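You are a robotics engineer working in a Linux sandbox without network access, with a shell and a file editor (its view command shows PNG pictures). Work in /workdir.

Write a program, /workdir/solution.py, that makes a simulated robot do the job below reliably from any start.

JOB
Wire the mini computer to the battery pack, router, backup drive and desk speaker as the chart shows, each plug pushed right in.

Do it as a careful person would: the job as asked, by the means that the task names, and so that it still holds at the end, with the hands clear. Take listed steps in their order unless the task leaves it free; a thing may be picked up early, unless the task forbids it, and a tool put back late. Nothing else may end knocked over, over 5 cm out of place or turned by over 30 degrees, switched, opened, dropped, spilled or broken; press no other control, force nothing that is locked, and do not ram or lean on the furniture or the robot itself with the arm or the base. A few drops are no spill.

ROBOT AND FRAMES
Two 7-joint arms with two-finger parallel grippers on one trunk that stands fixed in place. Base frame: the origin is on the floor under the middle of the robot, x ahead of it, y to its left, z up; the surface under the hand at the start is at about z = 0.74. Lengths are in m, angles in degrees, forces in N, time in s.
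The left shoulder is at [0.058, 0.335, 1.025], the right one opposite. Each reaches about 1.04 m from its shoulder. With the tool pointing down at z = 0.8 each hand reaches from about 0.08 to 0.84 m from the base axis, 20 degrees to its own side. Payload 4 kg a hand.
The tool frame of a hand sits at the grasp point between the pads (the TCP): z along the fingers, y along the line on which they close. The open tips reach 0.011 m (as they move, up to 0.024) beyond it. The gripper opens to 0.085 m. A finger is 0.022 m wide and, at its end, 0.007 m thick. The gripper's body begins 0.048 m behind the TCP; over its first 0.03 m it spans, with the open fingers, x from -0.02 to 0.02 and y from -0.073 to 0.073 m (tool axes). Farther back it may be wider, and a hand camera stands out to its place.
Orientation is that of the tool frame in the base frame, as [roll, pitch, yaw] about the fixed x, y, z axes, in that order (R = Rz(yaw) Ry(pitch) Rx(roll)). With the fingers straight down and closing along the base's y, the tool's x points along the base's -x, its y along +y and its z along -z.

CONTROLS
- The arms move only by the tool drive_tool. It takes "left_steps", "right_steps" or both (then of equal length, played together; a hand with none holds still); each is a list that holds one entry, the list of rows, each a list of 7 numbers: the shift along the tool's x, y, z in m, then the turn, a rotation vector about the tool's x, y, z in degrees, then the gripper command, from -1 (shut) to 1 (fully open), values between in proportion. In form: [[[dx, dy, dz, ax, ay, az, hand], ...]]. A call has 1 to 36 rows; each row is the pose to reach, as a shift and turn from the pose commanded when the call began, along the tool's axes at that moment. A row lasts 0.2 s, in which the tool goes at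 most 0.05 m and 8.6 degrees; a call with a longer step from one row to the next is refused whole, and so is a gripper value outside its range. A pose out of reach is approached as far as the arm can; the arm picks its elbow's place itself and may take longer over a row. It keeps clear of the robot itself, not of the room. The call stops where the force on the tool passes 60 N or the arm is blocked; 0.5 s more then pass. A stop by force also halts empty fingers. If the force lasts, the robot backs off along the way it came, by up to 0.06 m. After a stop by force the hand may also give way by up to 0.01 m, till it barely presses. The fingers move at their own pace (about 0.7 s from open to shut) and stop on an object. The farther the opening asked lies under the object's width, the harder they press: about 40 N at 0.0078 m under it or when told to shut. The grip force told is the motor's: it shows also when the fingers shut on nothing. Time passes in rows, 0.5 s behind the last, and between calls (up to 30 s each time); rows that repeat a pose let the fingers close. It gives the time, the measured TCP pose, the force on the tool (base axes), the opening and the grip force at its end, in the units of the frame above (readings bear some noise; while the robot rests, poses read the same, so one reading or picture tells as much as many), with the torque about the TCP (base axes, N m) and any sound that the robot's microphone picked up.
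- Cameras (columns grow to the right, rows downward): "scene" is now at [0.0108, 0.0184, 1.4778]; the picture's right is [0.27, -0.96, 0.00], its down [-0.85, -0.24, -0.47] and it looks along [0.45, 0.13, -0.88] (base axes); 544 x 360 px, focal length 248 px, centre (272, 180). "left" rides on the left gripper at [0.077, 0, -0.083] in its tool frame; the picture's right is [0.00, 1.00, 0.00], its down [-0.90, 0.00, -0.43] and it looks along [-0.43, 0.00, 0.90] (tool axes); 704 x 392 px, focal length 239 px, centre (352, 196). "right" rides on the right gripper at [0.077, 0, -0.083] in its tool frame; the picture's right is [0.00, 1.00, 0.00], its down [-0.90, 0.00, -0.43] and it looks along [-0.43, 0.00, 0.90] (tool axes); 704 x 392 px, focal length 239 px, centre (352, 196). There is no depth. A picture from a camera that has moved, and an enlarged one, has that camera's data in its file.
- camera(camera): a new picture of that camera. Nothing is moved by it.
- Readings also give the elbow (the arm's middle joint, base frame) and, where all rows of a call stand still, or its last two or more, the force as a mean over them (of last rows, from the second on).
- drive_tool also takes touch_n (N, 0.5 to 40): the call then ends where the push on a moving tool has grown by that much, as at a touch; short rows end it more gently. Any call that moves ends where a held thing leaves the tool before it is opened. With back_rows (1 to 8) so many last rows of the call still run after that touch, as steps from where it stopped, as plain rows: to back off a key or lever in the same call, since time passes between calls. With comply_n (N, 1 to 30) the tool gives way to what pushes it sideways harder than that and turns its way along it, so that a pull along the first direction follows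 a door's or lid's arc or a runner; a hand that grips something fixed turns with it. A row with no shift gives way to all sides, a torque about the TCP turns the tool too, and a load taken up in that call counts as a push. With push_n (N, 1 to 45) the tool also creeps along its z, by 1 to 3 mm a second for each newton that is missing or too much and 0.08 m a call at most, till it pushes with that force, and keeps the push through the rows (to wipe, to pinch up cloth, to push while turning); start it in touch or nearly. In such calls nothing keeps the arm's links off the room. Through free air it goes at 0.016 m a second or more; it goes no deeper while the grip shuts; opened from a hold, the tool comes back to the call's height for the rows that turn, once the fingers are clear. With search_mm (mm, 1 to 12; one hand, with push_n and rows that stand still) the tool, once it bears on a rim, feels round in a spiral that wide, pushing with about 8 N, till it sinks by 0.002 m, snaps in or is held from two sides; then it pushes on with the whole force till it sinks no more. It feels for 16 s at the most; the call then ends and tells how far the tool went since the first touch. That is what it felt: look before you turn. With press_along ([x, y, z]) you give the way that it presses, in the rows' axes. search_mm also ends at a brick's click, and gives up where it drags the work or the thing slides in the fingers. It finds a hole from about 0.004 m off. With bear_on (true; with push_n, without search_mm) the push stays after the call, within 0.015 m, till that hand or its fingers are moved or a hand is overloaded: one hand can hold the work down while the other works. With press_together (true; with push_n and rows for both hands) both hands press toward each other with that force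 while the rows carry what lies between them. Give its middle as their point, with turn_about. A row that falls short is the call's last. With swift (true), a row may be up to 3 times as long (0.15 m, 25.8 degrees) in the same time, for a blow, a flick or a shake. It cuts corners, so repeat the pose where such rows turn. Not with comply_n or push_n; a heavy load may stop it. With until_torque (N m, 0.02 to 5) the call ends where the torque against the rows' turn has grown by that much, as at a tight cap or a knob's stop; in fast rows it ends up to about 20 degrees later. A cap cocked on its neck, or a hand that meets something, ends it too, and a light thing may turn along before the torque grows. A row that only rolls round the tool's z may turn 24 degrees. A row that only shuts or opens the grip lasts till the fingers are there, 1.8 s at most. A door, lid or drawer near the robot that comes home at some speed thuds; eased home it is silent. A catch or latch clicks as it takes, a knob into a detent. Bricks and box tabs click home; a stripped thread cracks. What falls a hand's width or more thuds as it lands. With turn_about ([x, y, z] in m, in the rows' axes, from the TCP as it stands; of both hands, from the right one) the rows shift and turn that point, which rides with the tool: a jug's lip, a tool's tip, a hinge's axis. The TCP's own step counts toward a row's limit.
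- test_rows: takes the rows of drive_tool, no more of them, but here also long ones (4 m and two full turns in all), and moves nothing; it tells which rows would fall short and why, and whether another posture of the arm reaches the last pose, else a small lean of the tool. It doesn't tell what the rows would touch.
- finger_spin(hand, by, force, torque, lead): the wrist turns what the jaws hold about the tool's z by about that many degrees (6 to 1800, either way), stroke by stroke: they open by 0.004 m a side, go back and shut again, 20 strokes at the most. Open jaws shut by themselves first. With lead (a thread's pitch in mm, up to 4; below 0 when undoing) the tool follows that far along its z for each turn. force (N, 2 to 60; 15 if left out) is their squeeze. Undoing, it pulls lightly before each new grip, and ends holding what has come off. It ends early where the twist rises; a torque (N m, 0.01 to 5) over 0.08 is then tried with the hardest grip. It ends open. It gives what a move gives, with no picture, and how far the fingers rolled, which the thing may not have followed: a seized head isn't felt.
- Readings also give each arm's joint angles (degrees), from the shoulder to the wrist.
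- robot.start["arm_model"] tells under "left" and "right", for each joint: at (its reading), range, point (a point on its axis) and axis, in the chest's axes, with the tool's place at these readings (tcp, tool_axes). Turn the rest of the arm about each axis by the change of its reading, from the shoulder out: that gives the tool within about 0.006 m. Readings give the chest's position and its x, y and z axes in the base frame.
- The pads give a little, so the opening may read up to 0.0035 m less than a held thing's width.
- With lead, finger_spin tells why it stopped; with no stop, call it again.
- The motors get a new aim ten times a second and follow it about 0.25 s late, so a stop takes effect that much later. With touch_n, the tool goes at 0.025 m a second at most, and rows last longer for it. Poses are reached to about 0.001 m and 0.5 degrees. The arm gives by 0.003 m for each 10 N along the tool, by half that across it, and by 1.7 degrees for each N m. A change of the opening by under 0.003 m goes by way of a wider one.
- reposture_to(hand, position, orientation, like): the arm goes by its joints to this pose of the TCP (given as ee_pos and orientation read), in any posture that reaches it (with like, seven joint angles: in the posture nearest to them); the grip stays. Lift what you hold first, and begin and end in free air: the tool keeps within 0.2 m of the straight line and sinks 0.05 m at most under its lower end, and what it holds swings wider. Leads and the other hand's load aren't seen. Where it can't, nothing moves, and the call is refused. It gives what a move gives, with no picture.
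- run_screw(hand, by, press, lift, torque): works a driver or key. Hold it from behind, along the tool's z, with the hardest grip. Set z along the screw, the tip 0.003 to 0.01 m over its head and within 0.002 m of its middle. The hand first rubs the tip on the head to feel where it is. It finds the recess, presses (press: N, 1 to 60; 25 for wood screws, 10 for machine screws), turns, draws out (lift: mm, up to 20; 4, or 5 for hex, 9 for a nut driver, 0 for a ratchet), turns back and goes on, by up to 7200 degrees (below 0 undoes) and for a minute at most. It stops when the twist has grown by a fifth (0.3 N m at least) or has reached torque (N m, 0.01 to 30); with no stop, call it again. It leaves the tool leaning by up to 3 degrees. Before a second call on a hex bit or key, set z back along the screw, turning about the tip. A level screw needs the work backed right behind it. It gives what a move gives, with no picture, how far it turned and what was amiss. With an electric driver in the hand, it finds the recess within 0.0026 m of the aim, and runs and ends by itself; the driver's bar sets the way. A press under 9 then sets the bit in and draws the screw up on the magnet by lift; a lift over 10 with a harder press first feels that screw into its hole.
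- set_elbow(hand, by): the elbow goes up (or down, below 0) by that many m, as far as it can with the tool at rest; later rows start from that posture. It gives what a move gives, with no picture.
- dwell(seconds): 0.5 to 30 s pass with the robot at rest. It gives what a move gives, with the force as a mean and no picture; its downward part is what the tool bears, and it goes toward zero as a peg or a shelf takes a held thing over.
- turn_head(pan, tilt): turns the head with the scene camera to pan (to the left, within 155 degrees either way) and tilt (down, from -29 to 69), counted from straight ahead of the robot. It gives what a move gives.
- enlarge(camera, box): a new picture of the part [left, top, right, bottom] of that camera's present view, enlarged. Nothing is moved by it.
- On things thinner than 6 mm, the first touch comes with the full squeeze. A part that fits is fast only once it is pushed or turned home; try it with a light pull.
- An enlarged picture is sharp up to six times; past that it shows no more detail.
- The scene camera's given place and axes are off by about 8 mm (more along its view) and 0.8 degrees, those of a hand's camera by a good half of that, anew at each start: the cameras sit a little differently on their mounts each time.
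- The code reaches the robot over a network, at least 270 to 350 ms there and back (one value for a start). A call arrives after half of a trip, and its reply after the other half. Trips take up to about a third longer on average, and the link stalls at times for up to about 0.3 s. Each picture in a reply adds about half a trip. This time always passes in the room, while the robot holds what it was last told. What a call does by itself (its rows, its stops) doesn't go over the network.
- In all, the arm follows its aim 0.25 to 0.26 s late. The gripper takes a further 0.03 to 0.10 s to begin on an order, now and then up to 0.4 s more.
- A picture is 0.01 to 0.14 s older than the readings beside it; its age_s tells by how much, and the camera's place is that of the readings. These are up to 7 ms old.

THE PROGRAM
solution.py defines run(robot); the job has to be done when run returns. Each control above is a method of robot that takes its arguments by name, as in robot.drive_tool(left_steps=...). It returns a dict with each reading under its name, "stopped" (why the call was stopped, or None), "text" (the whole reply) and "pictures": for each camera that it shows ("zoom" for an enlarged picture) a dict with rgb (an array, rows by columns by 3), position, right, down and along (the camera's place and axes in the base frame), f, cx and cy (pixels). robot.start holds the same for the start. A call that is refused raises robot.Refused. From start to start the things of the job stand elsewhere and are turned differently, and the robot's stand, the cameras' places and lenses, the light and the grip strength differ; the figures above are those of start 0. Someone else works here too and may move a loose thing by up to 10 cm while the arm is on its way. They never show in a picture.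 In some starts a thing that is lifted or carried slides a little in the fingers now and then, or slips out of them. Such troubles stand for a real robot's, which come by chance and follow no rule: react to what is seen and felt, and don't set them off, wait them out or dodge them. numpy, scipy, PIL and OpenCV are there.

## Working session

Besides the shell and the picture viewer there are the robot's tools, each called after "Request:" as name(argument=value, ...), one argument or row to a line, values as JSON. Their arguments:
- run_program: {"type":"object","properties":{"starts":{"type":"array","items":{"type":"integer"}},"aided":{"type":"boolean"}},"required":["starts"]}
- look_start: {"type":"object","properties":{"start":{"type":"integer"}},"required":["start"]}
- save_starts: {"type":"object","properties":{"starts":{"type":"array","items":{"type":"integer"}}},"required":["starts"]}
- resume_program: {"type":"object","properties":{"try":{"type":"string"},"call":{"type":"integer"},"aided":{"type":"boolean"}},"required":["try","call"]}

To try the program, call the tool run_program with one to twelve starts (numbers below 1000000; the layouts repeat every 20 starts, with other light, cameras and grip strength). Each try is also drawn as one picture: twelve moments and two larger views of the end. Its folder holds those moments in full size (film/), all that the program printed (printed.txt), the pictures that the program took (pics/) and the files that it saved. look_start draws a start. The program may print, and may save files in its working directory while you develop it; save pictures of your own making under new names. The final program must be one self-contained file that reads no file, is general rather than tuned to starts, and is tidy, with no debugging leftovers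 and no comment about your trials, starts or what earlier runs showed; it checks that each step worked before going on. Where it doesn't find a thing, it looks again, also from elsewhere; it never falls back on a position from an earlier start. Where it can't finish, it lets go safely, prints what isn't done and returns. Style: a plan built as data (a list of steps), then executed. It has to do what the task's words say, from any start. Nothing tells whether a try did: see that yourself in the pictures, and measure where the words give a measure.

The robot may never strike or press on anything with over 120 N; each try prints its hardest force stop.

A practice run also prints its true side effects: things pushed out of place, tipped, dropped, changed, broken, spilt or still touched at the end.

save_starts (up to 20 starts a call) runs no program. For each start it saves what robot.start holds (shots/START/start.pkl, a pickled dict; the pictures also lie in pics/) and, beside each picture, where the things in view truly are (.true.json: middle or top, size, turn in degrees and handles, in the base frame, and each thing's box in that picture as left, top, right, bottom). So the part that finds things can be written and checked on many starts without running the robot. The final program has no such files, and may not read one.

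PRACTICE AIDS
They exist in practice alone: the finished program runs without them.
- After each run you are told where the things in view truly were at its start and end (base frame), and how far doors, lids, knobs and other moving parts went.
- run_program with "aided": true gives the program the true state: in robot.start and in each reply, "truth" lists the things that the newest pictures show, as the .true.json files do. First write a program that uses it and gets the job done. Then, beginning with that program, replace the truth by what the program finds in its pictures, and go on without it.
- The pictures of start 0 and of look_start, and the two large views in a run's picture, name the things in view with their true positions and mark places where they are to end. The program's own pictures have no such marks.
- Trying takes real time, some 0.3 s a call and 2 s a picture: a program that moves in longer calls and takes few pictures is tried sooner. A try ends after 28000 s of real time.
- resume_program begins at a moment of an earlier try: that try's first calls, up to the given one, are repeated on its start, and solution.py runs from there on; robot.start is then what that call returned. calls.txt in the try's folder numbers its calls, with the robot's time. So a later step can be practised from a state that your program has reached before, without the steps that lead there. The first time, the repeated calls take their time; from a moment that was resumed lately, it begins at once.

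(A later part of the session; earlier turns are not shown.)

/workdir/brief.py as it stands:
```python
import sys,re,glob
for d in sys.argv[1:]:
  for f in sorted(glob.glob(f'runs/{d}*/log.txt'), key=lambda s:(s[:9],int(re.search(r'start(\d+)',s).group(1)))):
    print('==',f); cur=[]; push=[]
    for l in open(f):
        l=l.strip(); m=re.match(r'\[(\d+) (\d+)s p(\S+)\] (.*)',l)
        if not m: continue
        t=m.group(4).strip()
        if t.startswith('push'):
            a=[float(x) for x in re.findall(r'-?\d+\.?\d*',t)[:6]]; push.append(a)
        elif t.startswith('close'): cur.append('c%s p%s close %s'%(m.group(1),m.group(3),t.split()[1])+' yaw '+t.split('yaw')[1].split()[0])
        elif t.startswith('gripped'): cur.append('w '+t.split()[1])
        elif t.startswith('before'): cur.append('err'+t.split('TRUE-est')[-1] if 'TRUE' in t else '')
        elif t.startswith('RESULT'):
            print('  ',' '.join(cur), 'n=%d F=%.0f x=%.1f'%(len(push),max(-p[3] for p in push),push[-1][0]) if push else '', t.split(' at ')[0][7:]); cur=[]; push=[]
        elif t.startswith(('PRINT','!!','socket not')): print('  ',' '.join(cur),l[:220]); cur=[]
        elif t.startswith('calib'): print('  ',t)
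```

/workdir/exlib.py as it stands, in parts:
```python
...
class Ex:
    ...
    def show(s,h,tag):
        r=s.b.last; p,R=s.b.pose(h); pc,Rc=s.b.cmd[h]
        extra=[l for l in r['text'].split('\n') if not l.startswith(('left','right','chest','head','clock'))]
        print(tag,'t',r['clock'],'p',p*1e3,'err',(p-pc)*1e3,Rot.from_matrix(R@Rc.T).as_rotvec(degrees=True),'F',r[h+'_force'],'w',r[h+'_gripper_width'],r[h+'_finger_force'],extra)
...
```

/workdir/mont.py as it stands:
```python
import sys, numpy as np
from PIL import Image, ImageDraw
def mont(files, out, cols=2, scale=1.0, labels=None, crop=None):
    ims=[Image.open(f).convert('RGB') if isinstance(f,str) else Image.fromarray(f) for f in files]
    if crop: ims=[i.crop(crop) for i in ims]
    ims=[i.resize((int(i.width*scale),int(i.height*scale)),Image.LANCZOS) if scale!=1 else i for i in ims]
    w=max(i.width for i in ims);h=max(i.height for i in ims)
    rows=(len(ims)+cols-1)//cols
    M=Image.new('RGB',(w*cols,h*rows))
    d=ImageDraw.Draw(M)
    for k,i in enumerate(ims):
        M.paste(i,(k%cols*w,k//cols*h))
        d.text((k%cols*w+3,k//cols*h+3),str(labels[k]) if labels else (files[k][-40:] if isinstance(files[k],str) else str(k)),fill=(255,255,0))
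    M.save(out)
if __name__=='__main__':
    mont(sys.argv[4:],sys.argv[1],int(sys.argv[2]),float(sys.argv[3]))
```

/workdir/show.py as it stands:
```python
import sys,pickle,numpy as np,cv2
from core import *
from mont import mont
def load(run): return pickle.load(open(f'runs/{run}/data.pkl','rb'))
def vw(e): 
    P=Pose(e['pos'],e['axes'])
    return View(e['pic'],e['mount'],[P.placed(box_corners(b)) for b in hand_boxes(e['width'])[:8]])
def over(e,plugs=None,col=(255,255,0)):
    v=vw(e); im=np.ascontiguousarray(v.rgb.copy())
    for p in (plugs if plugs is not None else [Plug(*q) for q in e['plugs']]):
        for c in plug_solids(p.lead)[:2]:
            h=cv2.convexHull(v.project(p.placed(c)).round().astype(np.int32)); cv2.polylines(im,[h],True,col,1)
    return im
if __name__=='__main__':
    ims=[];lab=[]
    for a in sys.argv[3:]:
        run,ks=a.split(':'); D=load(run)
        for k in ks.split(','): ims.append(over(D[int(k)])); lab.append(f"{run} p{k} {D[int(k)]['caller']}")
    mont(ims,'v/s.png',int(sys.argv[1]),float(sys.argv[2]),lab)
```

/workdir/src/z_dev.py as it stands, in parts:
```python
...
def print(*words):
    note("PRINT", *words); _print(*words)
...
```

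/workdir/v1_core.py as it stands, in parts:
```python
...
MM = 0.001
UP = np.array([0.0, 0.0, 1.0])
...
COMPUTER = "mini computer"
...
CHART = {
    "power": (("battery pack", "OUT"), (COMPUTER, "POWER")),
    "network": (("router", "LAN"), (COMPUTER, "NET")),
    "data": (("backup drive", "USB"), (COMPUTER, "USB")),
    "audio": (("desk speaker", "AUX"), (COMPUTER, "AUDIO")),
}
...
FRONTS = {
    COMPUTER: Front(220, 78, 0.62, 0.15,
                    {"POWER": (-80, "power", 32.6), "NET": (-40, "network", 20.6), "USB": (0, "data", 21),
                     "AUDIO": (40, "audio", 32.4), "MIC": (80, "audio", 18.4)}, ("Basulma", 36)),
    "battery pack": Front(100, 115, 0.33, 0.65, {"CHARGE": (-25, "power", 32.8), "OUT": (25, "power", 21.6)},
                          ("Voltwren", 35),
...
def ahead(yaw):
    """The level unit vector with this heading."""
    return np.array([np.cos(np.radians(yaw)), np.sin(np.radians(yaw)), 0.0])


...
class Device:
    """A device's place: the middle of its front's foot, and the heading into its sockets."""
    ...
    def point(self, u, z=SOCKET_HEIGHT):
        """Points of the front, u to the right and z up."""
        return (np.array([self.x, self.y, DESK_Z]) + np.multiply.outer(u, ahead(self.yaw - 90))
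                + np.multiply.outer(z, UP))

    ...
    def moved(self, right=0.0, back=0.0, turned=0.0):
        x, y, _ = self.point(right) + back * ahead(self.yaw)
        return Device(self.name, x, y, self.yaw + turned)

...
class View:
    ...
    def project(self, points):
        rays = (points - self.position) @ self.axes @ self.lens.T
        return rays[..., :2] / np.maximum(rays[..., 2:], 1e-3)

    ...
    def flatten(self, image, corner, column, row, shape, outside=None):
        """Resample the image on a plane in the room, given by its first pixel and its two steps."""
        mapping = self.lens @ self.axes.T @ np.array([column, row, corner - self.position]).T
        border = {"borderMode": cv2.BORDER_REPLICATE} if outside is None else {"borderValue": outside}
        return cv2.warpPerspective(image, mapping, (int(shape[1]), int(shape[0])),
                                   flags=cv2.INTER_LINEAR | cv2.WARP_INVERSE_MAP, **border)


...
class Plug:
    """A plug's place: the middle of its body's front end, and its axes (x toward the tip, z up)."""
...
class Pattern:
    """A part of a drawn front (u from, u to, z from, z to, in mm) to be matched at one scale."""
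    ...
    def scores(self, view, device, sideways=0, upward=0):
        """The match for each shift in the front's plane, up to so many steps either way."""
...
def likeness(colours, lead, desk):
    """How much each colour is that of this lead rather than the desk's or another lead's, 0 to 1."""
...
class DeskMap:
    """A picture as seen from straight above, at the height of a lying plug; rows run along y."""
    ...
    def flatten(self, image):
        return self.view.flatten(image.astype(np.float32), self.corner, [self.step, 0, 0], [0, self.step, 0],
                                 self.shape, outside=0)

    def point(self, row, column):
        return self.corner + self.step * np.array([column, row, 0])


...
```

```bash
cd /workdir; python3 brief.py 011_start | cut -c1-170 | grep -v calibrated | awk '/==|PRINT|False|!!|not seen/ {print; next} {n=0; if (match($0,/err \[[^]]*\]/)) {s=substr($0,RSTART+5,RLENGTH-6); split(s,a," "); if (a[1]>2||a[1]<-2||a[2]>1||a[2]<-1||a[3]>1.2||a[3]<-1.2) n=1}; if ($0 !~ /tilt (89|90|91)/ || $0 !~ /n=[5678] / || $4<0.85) n=1; if (n) print}'
```

```text
== runs/011_start5/log.txt
   c94 p28 close 0.988 yaw 32.9 w 0.0152 err [ 0.1 -0.2 -0.1] yaw 0.2 tilt 90 n=10 F=31 x=10.4 mini computer NET False
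    [128 232s p36] PRINT TROUBLE the plug is no longer where it was seen
    [136 244s p39] PRINT TROUBLE the plug is no longer where it was seen
    [144 256s p42] PRINT TROUBLE the plug is no longer where it was seen
    [276 462s p74] PRINT seated 6
== runs/011_start7/log.txt
   c90 p28 close 0.827 yaw 0.5 w 0.0147 err [-2.9  0.2  0.4] yaw -0.3 tilt 90 n=8 F=11 x=16.0 mini computer NET True
   c120 p36 close 0.756 yaw 0.8 w 0.0154 err [-7.2  0.1  1.3] yaw -0.9 tilt 94 n=11 F=12 x=24.3 router LAN True
    [267 446s p73] PRINT seated 8
== runs/011_start8/log.txt
   c123 p36 close 0.995 yaw -17.8 w 0.0153 err [0.2 0.3 0.8] yaw -0.2 tilt 90 [132 233s p39] socket not seen
    n=8 F=10 x=17.6 router LAN True
    [272 451s p73] PRINT seated 8
== runs/011_start11/log.txt
   c29 p12 close 0.935 yaw -6.4 w 0.0119 err [-2.6  0.  -0.1] yaw 0.1 tilt 91 n=6 F=9 x=10.6 battery pack OUT True
   c60 p20 close 0.965 yaw 4.4 w 0.012 err [-2.1  0.6 -0. ] yaw 0.0 tilt 90 n=6 F=9 x=9.8 mini computer POWER True
   c151 p44 close 0.991 yaw -27.6 w 0.0176 err [-0.8  0.2 -0.6] yaw 0.2 tilt 93 n=6 F=9 x=9.1 mini computer USB True
    [263 442s p73] PRINT seated 8
== runs/011_start12/log.txt
   c122 p36 close 0.787 yaw -10.0 w 0.0149 err [-2.2 -0.1  0.1] yaw 0.0 tilt 90 n=14 F=13 x=35.0 router LAN True
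    [278 453s p73] PRINT seated 8
== runs/011_start13/log.txt
   c89 p28 close 0.785 yaw 5.1 w 0.0148 err [-2.6 -0.2  0.2] yaw 0.1 tilt 90 n=7 F=10 x=14.7 mini computer NET True
   c118 p36 close 0.807 yaw 4.8 w 0.015 err [-1.9  0.2 -0.2] yaw 0.3 tilt 90 n=8 F=13 x=15.7 router LAN True
   c151 p44 close 0.95 yaw -7.1 w 0.0173 err [ 0.2  0.1 -0. ] yaw -0.0 tilt 90 n=8 F=30 x=3.2 backup drive USB False
   c183 p52 close 0.915 yaw -7.6 w 0.0173 [190 341s p53] !! stopped in row 8 (right hand): the held thing left the tool; the commanded pose is now the measured one
    [190 341s p53] PRINT TROUBLE the right arm was stopped: stopped in row 8 (right hand): the held thing left the tool; the commanded pose is now the measured one
    [316 542s p85] PRINT seated 8
== runs/011_start14/log.txt
   c121 p36 close 0.914 yaw 27.3 w 0.0157 err [-0.8 -1.2  0.1] yaw -2.2 tilt 90 n=11 F=14 x=23.6 router LAN True
    [272 449s p73] PRINT seated 8
== runs/011_start15/log.txt
   c86 p28 close 0.82 yaw 3.8 w 0.0151 err [-0.6  0.3  0. ] yaw 0.0 tilt 90 n=9 F=11 x=19.8 router LAN True
    [264 450s p73] PRINT seated 8
== runs/011_start17/log.txt
   c90 p28 close 0.994 yaw -1.5 w 0.0149 err [-0.4 -0.1 -0.4] yaw 0.3 tilt 90 n=10 F=11 x=23.1 router LAN True
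   c125 p36 close 0.792 yaw 1.0 w 0.0153 err [0.2 0.3 0.1] yaw 0.2 tilt 90 n=14 F=22 x=27.0 mini computer NET True
    [277 469s p73] PRINT seated 8
== runs/011_start18/log.txt
   c89 p28 close 1 yaw -1.4 w 0.0146 err [ 1.1 -0.1  0.3] yaw 0.4 tilt 90 n=10 F=13 x=21.4 router LAN True
   c120 p36 close 0.766 yaw 0.1 w 0.0147 err [0.1 0.5 0.2] yaw -0.1 tilt 90 n=10 F=10 x=23.1 mini computer NET True
    [272 465s p73] PRINT seated 8
```

```bash
cd /workdir; g(){ grep -E "$2" runs/$1/log.txt | cut -c1-175; echo; }; g 011_start5 "p(2[7-9]|3[0-6])\]"; g 011_start13 "p(4[3-9]|5[0-9]|60)\]";  g 011_start17 "p(39|4[01])\]"; python3 show.py 4 0.55 011_start5:31,32,33,36 011_start13:47,48,49,52,53,54 011_start17:39,40
```

```text
[92 175s p27] located mini computer 0.69 (679.7 -11.7 0.6)
[92 175s p27] socket shift [ 0.5 -0.   0. ]
[94 179s p28] close 0.988 at [591.6  28.7 746.5] yaw 32.9 pitch 0.0 TRUE-est [-1.   0.9 -0.5] yaw 0.1 tilt 90
[96 185s p28] touch [ 0.6 -0.6 -0.5] [ 0.3  0.5 -0.1]
[97 186s p28] gripped 0.0152 [-0.3  0.3  1.2]
[98 186s p29] grasped 0.0152 at [592.   28.  746.5] yaw 32.7 pitch 0.0 TRUE-est [-0.7  0.3  0.5] yaw -0.7 tilt 90
[100 190s p30] carried 0.0149 at [601.8  29.8 807.5] yaw 0.8 pitch -0.2 TRUE-est [-0.8  0.2  0.5] yaw 0.2 tilt 90
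[102 192s p31] before 0.0149 at [630.9  27.2 779.1] yaw 0.8 pitch 0.2 TRUE-est [ 0.1 -0.2 -0.1] yaw 0.2 tilt 90
[102 192s p31] socket shift [-0.4  0.5  0. ]
[107 199s p31]   push [-3.2 -0.7 -0.1] [0. 0. 0.] 
[108 201s p31]   push [ 0.6 -1.8  0.1] [-0.5 -0.4  1.7] 
[109 203s p31]   push [ 0.8 -2.2 -0.1] [-7.7  0.6  2.7] 
[110 204s p31]   push [ 1.1 -2.5 -0.2] [-14.1   1.4   3.6] 
[111 206s p31]   push [ 3.3 -2.4 -1. ] [-16.5   3.4   3.5] 
[112 208s p31]   push [ 8.1 -1.5 -2. ] [-15.1   1.9   3.2] 
[113 209s p31]   push [ 8.3 -1.5 -2.1] [-18.1   2.5   3.3] 
[114 211s p31]   push [ 9.9 -3.4 -1.6] [-18.8   0.2   0.9] 
[115 213s p31]   push [10.1 -3.6 -1.3] [-23.5   1.1   2.5] 
[116 214s p31]   push [10.4 -3.6 -1.3] [-30.9   2.9   4.6] 
[117 214s p32] in 0.0149 at [661.4  25.  778.3] yaw 0.2 pitch -2.5 TRUE-est [-0.4  0.  -0.3] yaw -0.2 tilt 88
[122 221s p33] located mini computer 0.597 (688.2 -12.5 0.4)
[122 221s p33] RESULT mini computer NET False at [674.5  27.4 780. ] yaw 0.4 pitch 0.0 TRUE-est [-10.5  -2.3  -2. ] yaw 6.6 tilt 95
[124 225s p34] loose network [((0.9), ([549.,  96.]), 30), ((0.65), ([666.,  16.]), 1), ((0.3), ([516., -65.]), -3), ((0.28), ([496., -73.]), -29), ((0.26), ([432., -57.]), 17
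[126 228s p35] located mini computer 0.619 (688.1 -12.6 0.3)
[128 232s p36] PRINT TROUBLE the plug is no longer where it was seen

[149 275s p43] located backup drive 0.844 (632.8 -187.7 -13.8)
[149 275s p43] socket shift [ 0.2 -0.   0. ]
[151 278s p44] close 0.95 at [ 566.9 -165.8  745. ] yaw -7.1 pitch 0.0 TRUE-est [ 0.2 -1.2  0. ] yaw 0.1 tilt 90
[153 283s p44] touch [ 1.3 -0.  -0.6] [-1.  -0.4  0.4]
[154 285s p44] gripped 0.0173 [0.3 0.2 1.1]
[155 285s p45] grasped 0.0173 at [ 566.8 -166.8  745. ] yaw -7.3 pitch -0.0 TRUE-est [ 0.2 -0.2 -0. ] yaw -0.7 tilt 90
[157 288s p46] carried 0.0173 at [ 560.6 -169.6  807.5] yaw -13.5 pitch 0.0 TRUE-est [-0.5 -0.5  0.5] yaw -0.5 tilt 90
[159 290s p47] before 0.0173 at [ 590.8 -177.1  779. ] yaw -14.0 pitch 0.0 TRUE-est [ 0.2  0.1 -0. ] yaw -0.0 tilt 90
[159 290s p47] socket shift [-0.5  0.7  0. ]
[164 298s p47]   push [-2.9 -0.2  0.4] [0. 0. 0.] 
[165 300s p47]   push [1.  0.8 0.3] [-0.2  0.1  1.1] 
[166 301s p47]   push [1.7 1.2 0.2] [-4.9 -0.1  2. ] 
[167 303s p47]   push [2.2 1.5 0.1] [-11.6  -0.7   2.8] 
[168 305s p47]   push [ 2.7  2.  -0.4] [-14.9  -1.6   3.2] 
[169 307s p47]   push [ 3.   2.  -0.7] [-21.   -1.8   4.6] 
[170 308s p47]   push [ 3.2  1.8 -0.9] [-24.9  -1.2   3.7] 
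[171 310s p47]   push [ 3.2  1.8 -1.1] [-30.1  -3.1   5.2] 
[172 310s p48] in 0.0167 at [ 612.3 -180.3  778.6] yaw -13.1 pitch -2.4 TRUE-est [-0.3  0.2  0.4] yaw 0.1 tilt 87
[177 317s p49] located backup drive 0.836 (633.2 -188.6 -13.0)
[177 317s p49] RESULT backup drive USB False at [ 620.1 -185.6  780. ] yaw -13.0 pitch -0.0 TRUE-est [-10.3   4.4 -35. ] yaw 6.0 tilt 90
[179 322s p50] loose data [((0.72), ([ 612., -178.]), -1), ((0.7), ([577., -87.]), -9), ((0.39), ([ 430., -176.]), -176), ((0.38), ([430., -77.]), 178), ((0.38), ([399., -93.]
[181 325s p51] located backup drive 0.843 (633.0 -188.9 -13.5)
[181 325s p51] socket shift [ 0.1 -0.1  0. ]
[183 328s p52] close 0.915 at [ 610.  -178.4  745. ] yaw -7.6 pitch 0.0 TRUE-est [ 1.1 -0.5  0. ] yaw 0.6 tilt 90
[187 336s p52] touch [-0.2 -0.5 -0.6] [-0.1 -0.2  1.1]
[188 338s p52] gripped 0.0173 [ 0.1 -0.7  1.2]
[189 338s p53] grasped 0.0173 at [ 609.9 -179.3  745. ] yaw -7.6 pitch -0.0 TRUE-est [ 1.1  0.4 -0. ] yaw -0.4 tilt 90
[190 341s p53] !! stopped in row 8 (right hand): the held thing left the tool; the commanded pose is now the measured one
[190 341s p53] PRINT TROUBLE the right arm was stopped: stopped in row 8 (right hand): the held thing left the tool; the commanded pose is now the measured one
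[194 346s p54] loose data [((0.79), ([ 606., -169.]), 7), ((0.71), ([577., -87.]), -9), ((0.42), ([ 401., -109.]), -133), ((0.39), ([ 457., -188.]), -15), ((0.39), ([ 420., -1
[196 349s p55] located backup drive 0.836 (632.8 -188.9 -13.4)
[196 349s p55] socket shift [ 0.2 -0.1  0. ]
[198 352s p56] close 0.956 at [ 603.8 -168.6  745. ] yaw 0.1 pitch 0.0 TRUE-est [-0.8 -1.4  0. ] yaw 0.9 tilt 90
[200 358s p56] touch [-0.   0.1 -0.7] [-0.2  0.  -0.4]
[201 360s p56] gripped 0.0174 [0.1 0.1 1.2]
[202 360s p57] grasped 0.0174 at [ 603.8 -168.5  745. ] yaw 0.2 pitch 0.0 TRUE-est [0.2 0.5 0. ] yaw 0.8 tilt 90
[204 363s p58] carried 0.0174 at [ 560.9 -171.8  807.9] yaw -13.5 pitch 0.3 TRUE-est [ 0.2 -0.2  0.1] yaw 0.5 tilt 90
[206 366s p59] before 0.0174 at [ 590.3 -179.5  779.4] yaw -13.5 pitch -0.2 TRUE-est [-0.4  0.4 -0.4] yaw 0.5 tilt 90
[206 366s p59] socket shift [0.6 0.3 0. ]
[211 373s p59]   push [-2.8 -0.3  0.5] [0. 0. 0.] 
[212 375s p59]   push [ 0.7 -0.3  0.1] [ 0.1 -1.  -0.2] 
[213 376s p59]   push [ 2.5 -0.3  0.1] [-3.7 -1.7  1. ] 
[214 378s p59]   push [ 4.1 -0.9  0.2] [-6.7 -0.2  1.9] 
[215 380s p59]   push [ 5.4 -0.8  0.5] [-11.1  -3.2   2.6] 
[216 382s p59]   push [ 9.9 -0.5  0.3] [-9.4 -2.5  3.2] heard: snap
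[217 382s p60] in 0.0174 at [ 619.9 -186.1  780.2] yaw -13.4 pitch -0.8 TRUE-est [ 0.1  0.1 -0.2] yaw 0.4 tilt 89

[133 239s p39] before 0.0153 at [520.7 -24.2 779.9] yaw -4.2 pitch -0.2 TRUE-est [0.2 0.3 0.1] yaw 0.2 tilt 90
[133 239s p39] socket shift [0.4 0.2 0. ]
[138 246s p39]   push [-2.7  0.7  0.5] [0. 0. 0.] 
[139 248s p39]   push [1.1 0.4 0.1] [-0.8  0.6  0.7] 
[140 249s p39]   push [ 2.8 -0.1 -0.1] [-2.7  1.3  0.8] 
[141 251s p39]   push [4.7 0.1 0. ] [-6.   0.7  1.8] 
[142 252s p39]   push [ 6.9 -0.3  0.1] [-6.9  0.9  2. ] 
[143 254s p39]   push [ 8.2 -0.3  0.3] [-10.6   2.2   1.9] 
[144 256s p39]   push [ 9.3 -0.3  0.4] [-14.1   1.6   3.3] 
[145 258s p39]   push [11.4 -0.4  0.4] [-16.9   2.2   4.3] 
[146 259s p39]   push [15.7  0.2  0.5] [-15.6   1.5   2.8] 
[147 261s p39]   push [21.2  0.2  0.1] [-10.4   0.2   0.7] 
[148 262s p39]   push [23.4  0.4  0.3] [-12.9   0.7  -0.3] 
[149 264s p39]   push [23.7  0.2  0.5] [-18.7   2.4   1.9] 
[150 266s p39]   push [25.8 -2.4  0.7] [-19.6  -0.5   1.8] 
[151 267s p39]   push [27.  -3.6  0.9] [-22.2  -1.1   1.9] 
[153 269s p40] in 0.0153 at [569.5 -34.1 780.9] yaw -5.3 pitch -1.9 TRUE-est [0.4 0.3 0.2] yaw 0.3 tilt 88
[158 276s p41] located mini computer 0.499 (582.6 -76.0 -2.0)
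[158 276s p41] RESULT mini computer NET True at [570.5 -35.5 780. ] yaw -2.0 pitch -0.0 TRUE-est [-1.6  1.5  1. ] yaw -6.0 tilt 87
```

View /workdir/v/s.png

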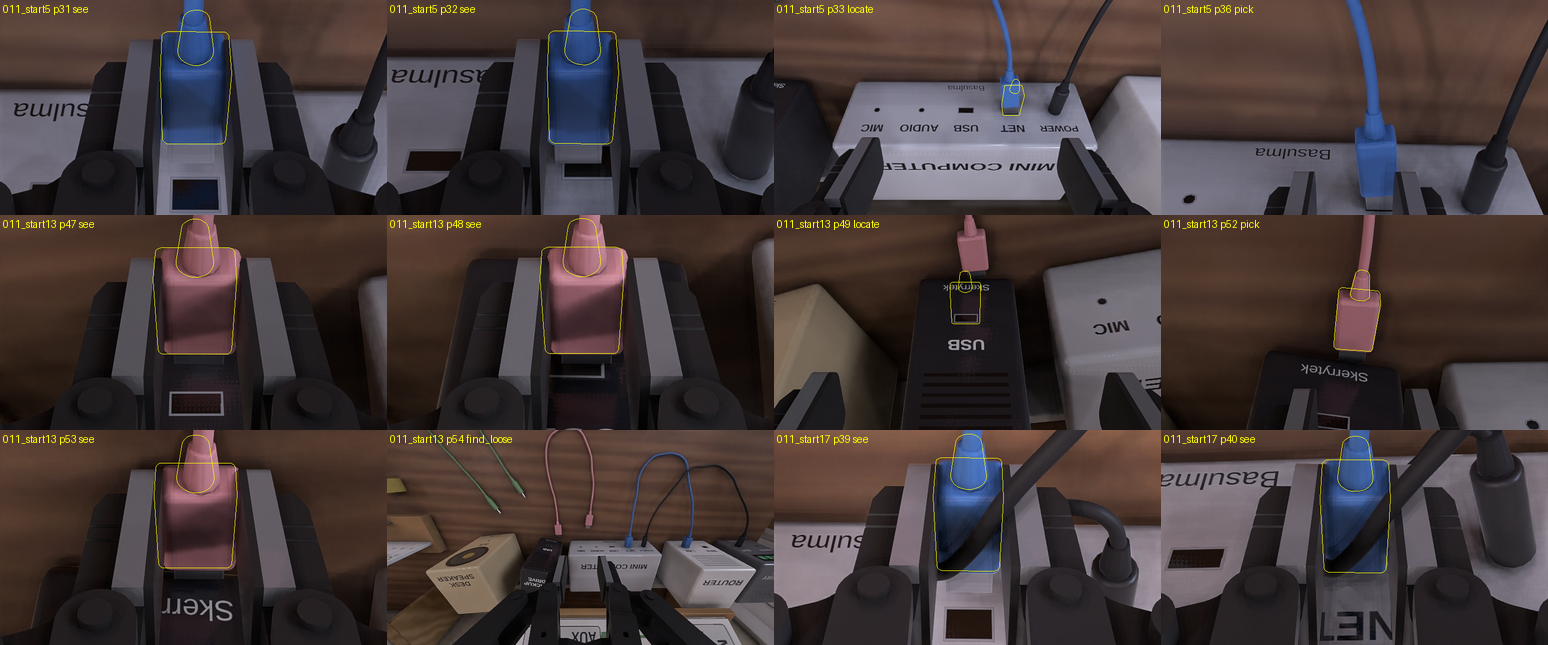

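```bash
cd /workdir; cat > t1.py <<'E'
from show import *
import glob,re
runs=sorted(glob.glob('runs/009*')+glob.glob('runs/01[01]*'),key=lambda s:int(re.search(r'start(\d+)',s).group(1)))
ims=[];lab=[]
for r in runs:
    D=load(r[5:])
    e=[e for e in D if e['caller']=='find_loose' and len(e['seated'])==2][0]
    v=vw(e); cx,cy,_=e['devices'][COMPUTER]
    m=DeskMap(v,(cx-0.3,cy-0.1),(cx+0.03,cy+0.4),0.0014)
    im=m.flatten(v.rgb).clip(0,255).astype(np.uint8)
    ims.append(np.ascontiguousarray((255*(im.transpose(1,0,2)[::-1,::-1]/255.)**0.7).astype(np.uint8))); lab.append(r[9:])
mont(ims,'v/s.png',5,0.9,lab)
E
python3 t1.py
```

```text
(no output)
```

View /workdir/v/s.png

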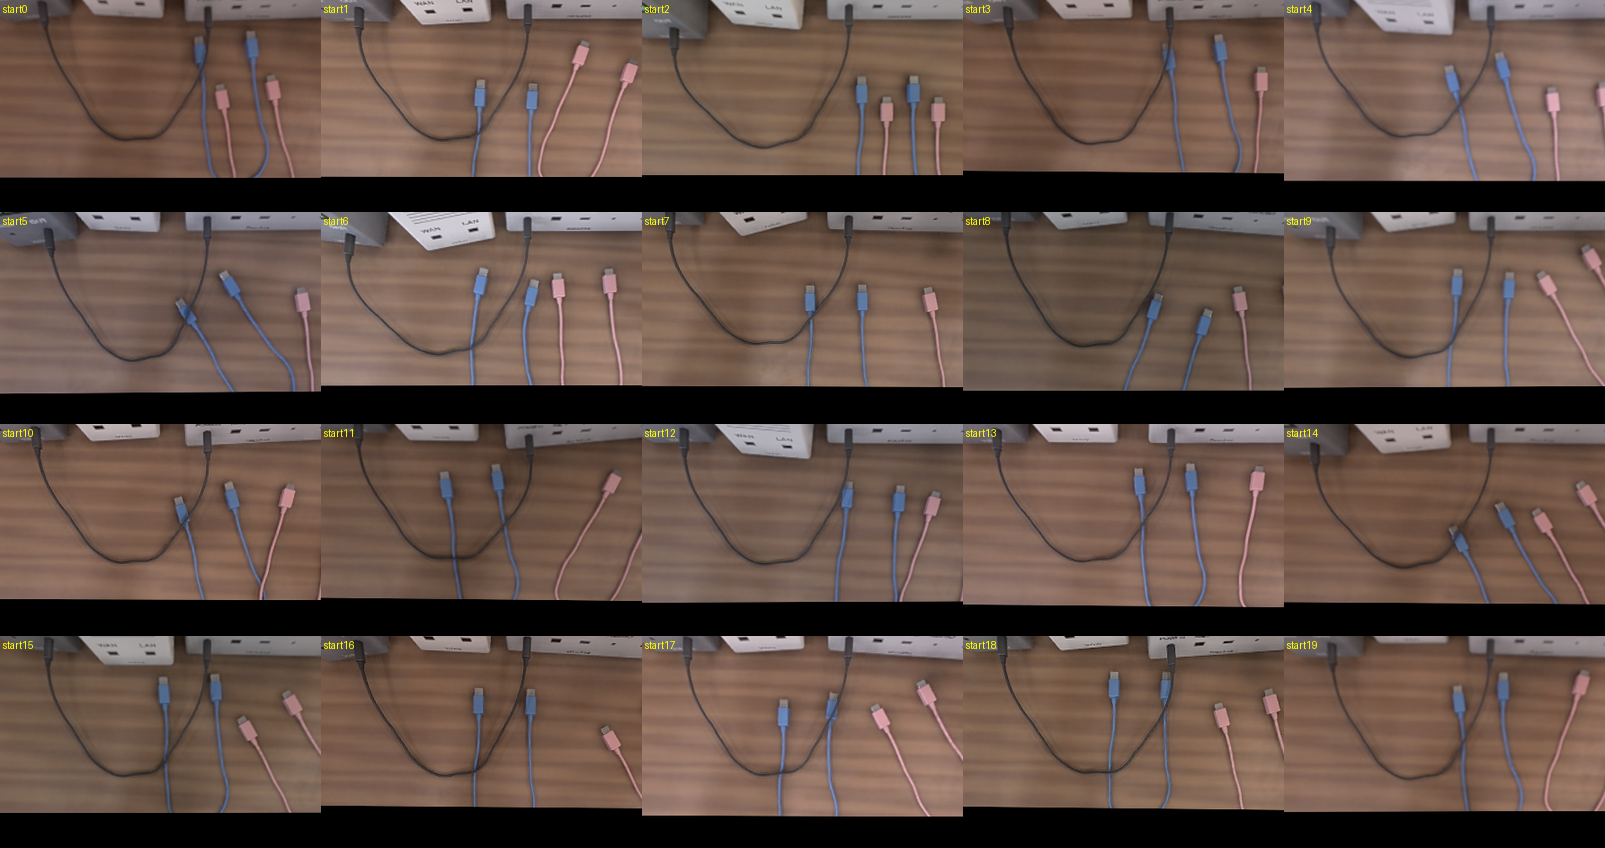

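```bash
cd /workdir; cat > t2.py <<'E'
from show import *
import glob,re
np.set_printoptions(precision=1,suppress=True,linewidth=200)
runs=sorted(glob.glob('runs/009*')+glob.glob('runs/01[01]*'),key=lambda s:int(re.search(r'start(\d+)',s).group(1)))
for r in runs:
    D=load(r[5:]); out=[]
    # movement of true things between consecutive pictures
    last={}
    for k,e in enumerate(D):
        for t in e['truth']:
            n=t['name']
            if 'plug' in n: continue
            if n in last and np.linalg.norm(np.array(t['centre'])-last[n])>0.012 and ('lead' not in n or e['caller'] in('locate','pick','calibrate','survey') and D[k-1]['caller']!='see'): out.append(f"p{k} {e['caller']} {n} moved {(np.array(t['centre'])-last[n])*1e3}")
            last[n]=np.array(t['centre'])
    prev=None
    for l in open(r+'/log.txt'):
        m=re.match(r'\[\d+ \d+s p(\d+)\] (grasped|carried|before) .*TRUE-est \[(.*)\] yaw (\S+) tilt (\d+)',l)
        if m:
            v=np.array([*map(float,m.group(3).split()),float(m.group(4)),float(m.group(5))])
            if m.group(2)!='grasped' and (np.abs(v-prev)>[1.5,1.5,1.5,2,2]).any(): out.append(f"p{m.group(1)} {m.group(2)} slip {v-prev}")
            prev=v
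    print(r[5:],out)
E
python3 t2.py; python3 -c "
from show import *
D=load('011_start13'); print(D[53]['truth'][:4])"
```

```text
010_start0 []
009_start1 []
010_start2 []
009_start3 ['p38 carried slip [ 0.1  0.  -1.  -0.4 -3. ]', 'p54 carried slip [ 0.1 -0.3 -0.6  0.8  3. ]']
010_start4 []
011_start5 []
010_start6 []
011_start7 []
011_start8 []
010_start9 []
010_start10 ['p70 carried slip [ 1.5  0.3 -0.1  4.6 -4. ]', 'p71 before slip [-1.5 -0.4 -0.6 -0.8  0. ]']
011_start11 []
011_start12 ['p40 see router moved [20.  1.  0.]']
011_start13 []
011_start14 ['p38 carried slip [ 0.9 -1.1 -0.9 -2.1  0. ]']
011_start15 []
010_start16 []
011_start17 ['p40 see mini computer moved [17. -6.  0.]']
011_start18 []
010_start19 []
[{'name': 'power lead', 'centre': [0.511, 0.173, 0.761], 'corners': [[0.474, 0.234, 0.747], [0.468, 0.12, 0.753], [0.599, 0.051, 0.781], [0.599, 0.294, 0.78]], 'top_z': 0.781}, {'name': 'power plug', 'centre': [0.621, 0.294, 0.78], 'size': [0.012, 0.012, 0.048], 'yaw': -88.0, 'tilt': 90, 'foot_top_z': [0.773, 0.787]}, {'name': 'power plug', 'centre': [0.621, 0.051, 0.781], 'size': [0.012, 0.012, 0.048], 'yaw': -90.0, 'tilt': 88, 'foot_top_z': [0.774, 0.787]}, {'name': 'network lead', 'centre': [0.503, 0.081, 0.759], 'corners': [[0.439, 0.116, 0.743], [0.441, 0.04, 0.745], [0.6, 0.011, 0.78], [0.602, 0.159, 0.78]], 'top_z': 0.78}]
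```

```bash
cd /workdir; cat > t3.py <<'E'
from show import *
import glob,re,json
np.set_printoptions(precision=1,suppress=True,linewidth=200)
runs=sorted(sum([glob.glob(f'runs/{a}*') for a in sys.argv[1:]],[]),key=lambda s:int(re.search(r'start(\d+)',s).group(1)))
for r in runs:
    k=int(re.search(r'start(\d+)',r).group(1))%20
    T0=[]
    for f in glob.glob(f'shots/{k}/pics/*.true.json'):
        j=json.load(open(f)); T0+=j if isinstance(j,list) else j.get('things',j)
    D=load(r[5:]); out=[]; seen=set()
    for i,e in enumerate(D):
        done={FRONTS[n].sockets[l][1] for n,l in e['seated']}
        cur=[l for l in CHART if sum(x in e['seated'] for x in CHART[l])<2][:1]
        for t in e['truth']:
            n=t['name']; same=[u for u in T0 if u['name']==n]
            if not same: T0.append(t); continue
            if n.split()[0] in done or (n.split()[0] in cur and e['caller'] not in ('survey','calibrate','find_loose')): continue
            if 'plug' in n and len({tuple(u['centre']) for u in same})<2: continue
            d=min(np.linalg.norm(np.array(t['centre'])-u['centre']) for u in same)
            if d>0.015 and n not in seen: seen.add(n); out.append(f"p{i} {e['caller']} {n} {d*1e3:.0f}")
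    print(r[5:],out)
E
python3 t3.py 009 010 011
```

```text
010_start0 ['p39 see data lead 15']
009_start1 []
010_start2 []
009_start3 []
010_start4 []
011_start5 ['p34 find_loose network lead 44', 'p34 find_loose network plug 81', 'p47 see data lead 30', 'p47 see data plug 76', 'p63 see audio lead 62', 'p63 see audio plug 98']
010_start6 []
011_start7 []
011_start8 []
010_start9 []
010_start10 []
011_start11 []
011_start12 ['p40 see router 21']
011_start13 ['p50 find_loose data lead 29', 'p50 find_loose data plug 46']
011_start14 []
011_start15 []
010_start16 []
011_start17 ['p40 see mini computer 18']
011_start18 []
010_start19 []
```

```bash
cd /workdir; cat > t4.py <<'E'
from show import *
import glob,re
runs=sorted(glob.glob('runs/009*')+glob.glob('runs/01[01]*'),key=lambda s:int(re.search(r'start(\d+)',s).group(1)))
ims=[];lab=[]
for r in runs:
    D=load(r[5:]); row=[]
    for name in ('battery pack','router',COMPUTER):
        ks=[k for k,e in enumerate(D) if any(n.startswith('located '+name) for n in e['notes'])]
        if not ks: row.append(np.zeros((66,int(FRONTS[name].width*1.5),3),np.uint8)); continue
        k=ks[0]; d=Device(name,*D[k+1]['devices'][name]); v=vw(D[k]); w=FRONTS[name].width; s=MM/1.5
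        im=v.flatten(v.rgb,d.point(-w/2*MM,0.072),s*ahead(d.yaw-90),-s*UP,(66,int(w*1.5)))
        row.append(np.clip(im*(150/im.mean()),0,255).astype(np.uint8))
    ims.append(np.hstack(row)); lab.append(r[14:])
mont(ims,'v/s.png',2,1.0,lab)
E
python3 t4.py
```

```text
(no output)
```

View /workdir/v/s.png

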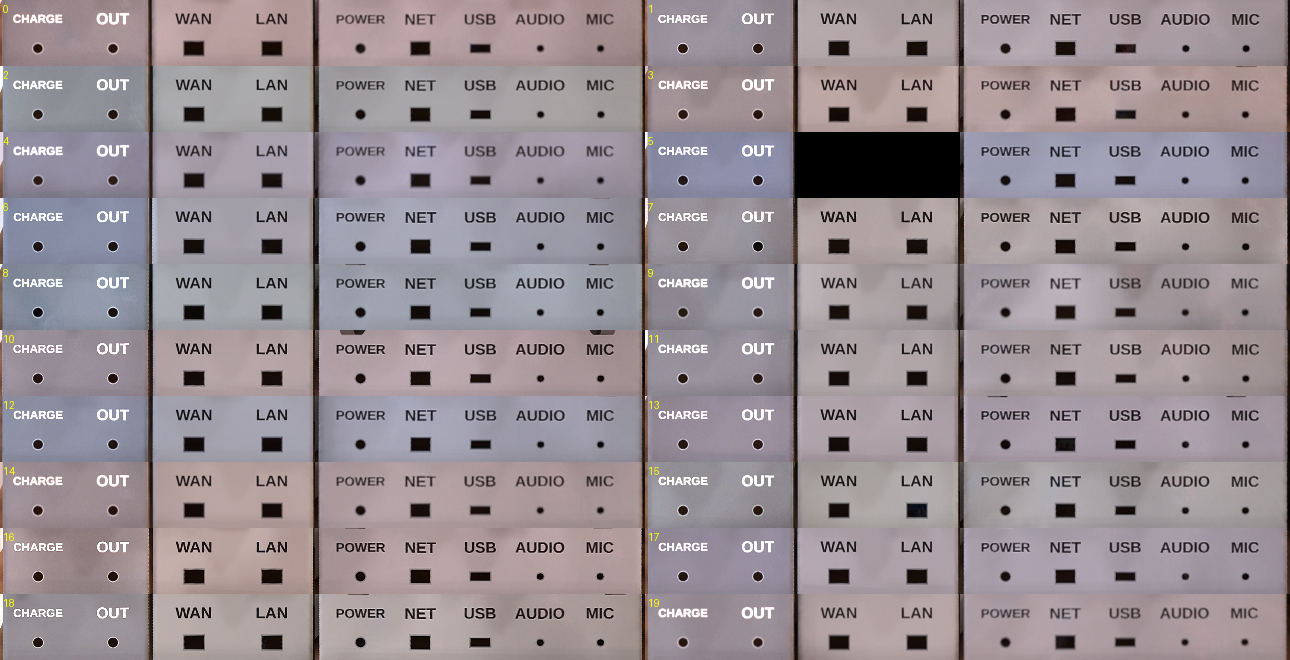

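```bash
cd /workdir
cat >> show.py <<'E'
E
cat > t5.py <<'E'
from show import *
import glob,re,collections
np.set_printoptions(precision=2,suppress=True,linewidth=200)
runs=sorted(glob.glob('runs/009*')+glob.glob('runs/01[01]*'),key=lambda s:int(re.search(r'start(\d+)',s).group(1)))
def refine(view,device,pattern):
    step=pattern.step
    placed=lambda c: device.moved(c[0]*MM,c[1]*MM,c[2])
    best = minimize(lambda change: -pattern.scores(view, placed(change))[0, 0], np.zeros(3), method="Nelder-Mead",
                    options={"initial_simplex": np.vstack([np.zeros(3), np.diag([step, step, 2 * step])]),"xatol": 0.03, "fatol": 1e-4})
    return -best.fun, placed(best.x)
res=collections.defaultdict(list)
for r in runs:
    D=load(r[5:])
    for k,e in enumerate(D):
        n=[n for n in e['notes'] if n.startswith('located')]
        if not n: continue
        name=n[0][8:].split(' 0.')[0]; T=[t for t in e['truth'] if t['name']==name]
        if not T: continue
        yaw=T[0]['yaw']+90; c=np.array(T[0]['centre'])-0.06*ahead(yaw); true=Device(name,c[0],c[1],yaw); v=vw(e); f=FRONTS[name]
        ns=sum(a==name for a,_ in e['seated'])>0
        for tag,low,top in (('full',8,95),('band',50,95),('tall',50,150)):
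            d=true.moved(0.001,-0.001,1)
            for step in (1.0,0.5):
                s,d=refine(v,d,Pattern(name,step,(6-f.width/2,f.width/2-6,low,min(top,f.height-7))))
            res[name,ns,tag].append([s,(d.x-true.x)*1e3,(d.y-true.y)*1e3,d.yaw-true.yaw])
for k in sorted(res):
    a=np.array(res[k]); print(k,len(a),'score min/med %.2f %.2f'%(a[:,0].min(),np.median(a[:,0])),'mean',a[:,1:].mean(0),'sd',a[:,1:].std(0),'max',np.abs(a[:,1:]).max(0))
E
time python3 t5.py
```

```text
('backup drive', False, 'band') 23 score min/med 0.86 0.90 mean [-0.77  0.3  -0.09] sd [0.61 0.82 0.34] max [1.77 1.92 0.68]
('backup drive', False, 'full') 23 score min/med 0.80 0.84 mean [-0.55  0.21 -0.15] sd [0.6  0.81 0.39] max [1.58 1.81 0.86]
('backup drive', False, 'tall') 23 score min/med 0.69 0.74 mean [-0.91  0.28 -0.05] sd [0.62 0.81 0.4 ] max [1.95 1.92 0.68]
('backup drive', True, 'band') 20 score min/med 0.86 0.89 mean [-0.84  0.23 -0.05] sd [0.78 0.82 0.39] max [2.33 2.31 1.11]
('backup drive', True, 'full') 20 score min/med 0.56 0.60 mean [-0.76  0.23 -0.14] sd [0.76 0.82 0.42] max [2.23 2.29 1.01]
('backup drive', True, 'tall') 20 score min/med 0.70 0.73 mean [-0.97  0.22  0.01] sd [0.78 0.83 0.41] max [2.47 2.31 1.13]
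('battery pack', False, 'band') 20 score min/med 0.91 0.94 mean [-0.7   0.46 -0.05] sd [0.74 0.78 0.37] max [2.06 1.76 0.85]
('battery pack', False, 'full') 20 score min/med 0.88 0.92 mean [-0.66  0.46 -0.01] sd [0.74 0.77 0.36] max [2.03 1.72 0.88]
('battery pack', False, 'tall') 20 score min/med 0.90 0.94 mean [-0.82  0.46 -0.06] sd [0.75 0.79 0.39] max [2.19 1.77 0.86]
('battery pack', True, 'band') 20 score min/med 0.92 0.94 mean [-0.74  0.45 -0.05] sd [0.58 0.69 0.31] max [1.75 1.72 0.75]
('battery pack', True, 'full') 20 score min/med 0.82 0.85 mean [-0.73  0.45 -0.17] sd [0.59 0.68 0.33] max [1.79 1.71 0.92]
('battery pack', True, 'tall') 20 score min/med 0.91 0.94 mean [-0.86  0.45 -0.09] sd [0.6  0.69 0.3 ] max [1.84 1.72 0.66]
('desk speaker', False, 'band') 23 score min/med 0.91 0.92 mean [-0.5   0.42  0.04] sd [0.72 0.71 0.46] max [1.96 2.04 1.34]
('desk speaker', False, 'full') 23 score min/med 0.88 0.90 mean [-0.37  0.43 -0.06] sd [0.7  0.72 0.46] max [1.8  2.05 1.34]
('desk speaker', False, 'tall') 23 score min/med 0.58 0.60 mean [-0.58  0.41  0.04] sd [0.72 0.7  0.55] max [2.06 2.04 1.65]
('desk speaker', True, 'band') 19 score min/med 0.91 0.92 mean [-0.65  0.48  0.06] sd [0.69 0.74 0.44] max [1.97 2.25 1.18]
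('desk speaker', True, 'full') 19 score min/med 0.82 0.83 mean [-0.57  0.49 -0.03] sd [0.68 0.74 0.47] max [1.91 2.25 1.04]
('desk speaker', True, 'tall') 19 score min/med 0.58 0.60 mean [-0.73  0.47  0.09] sd [0.69 0.74 0.46] max [2.04 2.24 1.28]
('mini computer', False, 'band') 20 score min/med 0.69 0.75 mean [-0.78  0.39  0.13] sd [0.68 0.81 0.26] max [2.09 1.83 0.64]
('mini computer', False, 'full') 20 score min/med 0.75 0.80 mean [-0.62  0.35  0.09] sd [0.68 0.81 0.26] max [1.96 1.77 0.64]
('mini computer', False, 'tall') 20 score min/med 0.69 0.75 mean [-0.78  0.39  0.13] sd [0.68 0.81 0.26] max [2.09 1.83 0.64]
('mini computer', True, 'band') 144 score min/med 0.58 0.74 mean [-0.79  0.31  0.07] sd [0.65 0.74 0.28] max [2.09 1.8  0.94]
('mini computer', True, 'full') 144 score min/med 0.39 0.57 mean [-0.68  0.29  0.06] sd [0.66 0.74 0.28] max [1.96 1.77 0.98]
('mini computer', True, 'tall') 144 score min/med 0.58 0.74 mean [-0.79  0.31  0.07] sd [0.65 0.74 0.28] max [2.09 1.8  0.94]
('router', False, 'band') 19 score min/med 0.89 0.90 mean [-1.    0.25  0.13] sd [0.57 0.77 0.23] max [2.09 1.88 0.56]
('router', False, 'full') 19 score min/med 0.86 0.90 mean [-0.8   0.26  0.11] sd [0.56 0.77 0.21] max [1.91 1.83 0.5 ]
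('router', False, 'tall') 19 score min/med 0.81 0.83 mean [-1.19  0.23  0.12] sd [0.59 0.78 0.24] max [2.33 1.9  0.54]
('router', True, 'band') 19 score min/med 0.90 0.90 mean [-1.03  0.41 -0.02] sd [0.68 0.72 0.37] max [2.18 1.62 0.71]
('router', True, 'full') 19 score min/med 0.76 0.78 mean [-0.87  0.41 -0.16] sd [0.69 0.71 0.39] max [2.01 1.63 0.87]
('router', True, 'tall') 19 score min/med 0.76 0.81 mean [-1.17  0.4  -0.02] sd [0.68 0.72 0.37] max [2.3  1.63 0.75]
real	9m31.877s
user	9m29.766s
sys	0m1.165s
```

```bash
cd /workdir; cat > t6.py <<'E'
from show import *
import glob,re,collections
np.set_printoptions(precision=1,suppress=True,linewidth=200)
runs=sorted(glob.glob('runs/009*')+glob.glob('runs/01[01]*'),key=lambda s:int(re.search(r'start(\d+)',s).group(1)))
ims=[];lab=[]
for r in runs[:12:3]:
    D=load(r[5:])
    ks=[k for k,e in enumerate(D) if any(n.startswith('before') for n in e['notes'])][:2]
    for k in ks:
        for kk in (k,k+2):
            e=D[kk]; v=vw(e); p=Plug(*e['plugs'][0]); c=v.project(p.middle).astype(int)
            L=np.repeat((255*likeness(v.colours,'power',e['desk']))[...,None],3,2).astype(np.uint8)
            g=(255*(v.rgb/255.)**0.6).astype(np.uint8)
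            w=110 if kk==k else 55; h=196 if kk==k else 98
            for a in (g,L):
                a=cv2.getRectSubPix(a,(2*w,2*h),(float(c[0]),float(c[1]))); ims.append(cv2.resize(a,(180,320))); lab.append(f'{r[14:]} p{kk}')
mont(ims,'v/s.png',8,1.0,lab)
E
python3 t6.py
```

```text
(no output)
```

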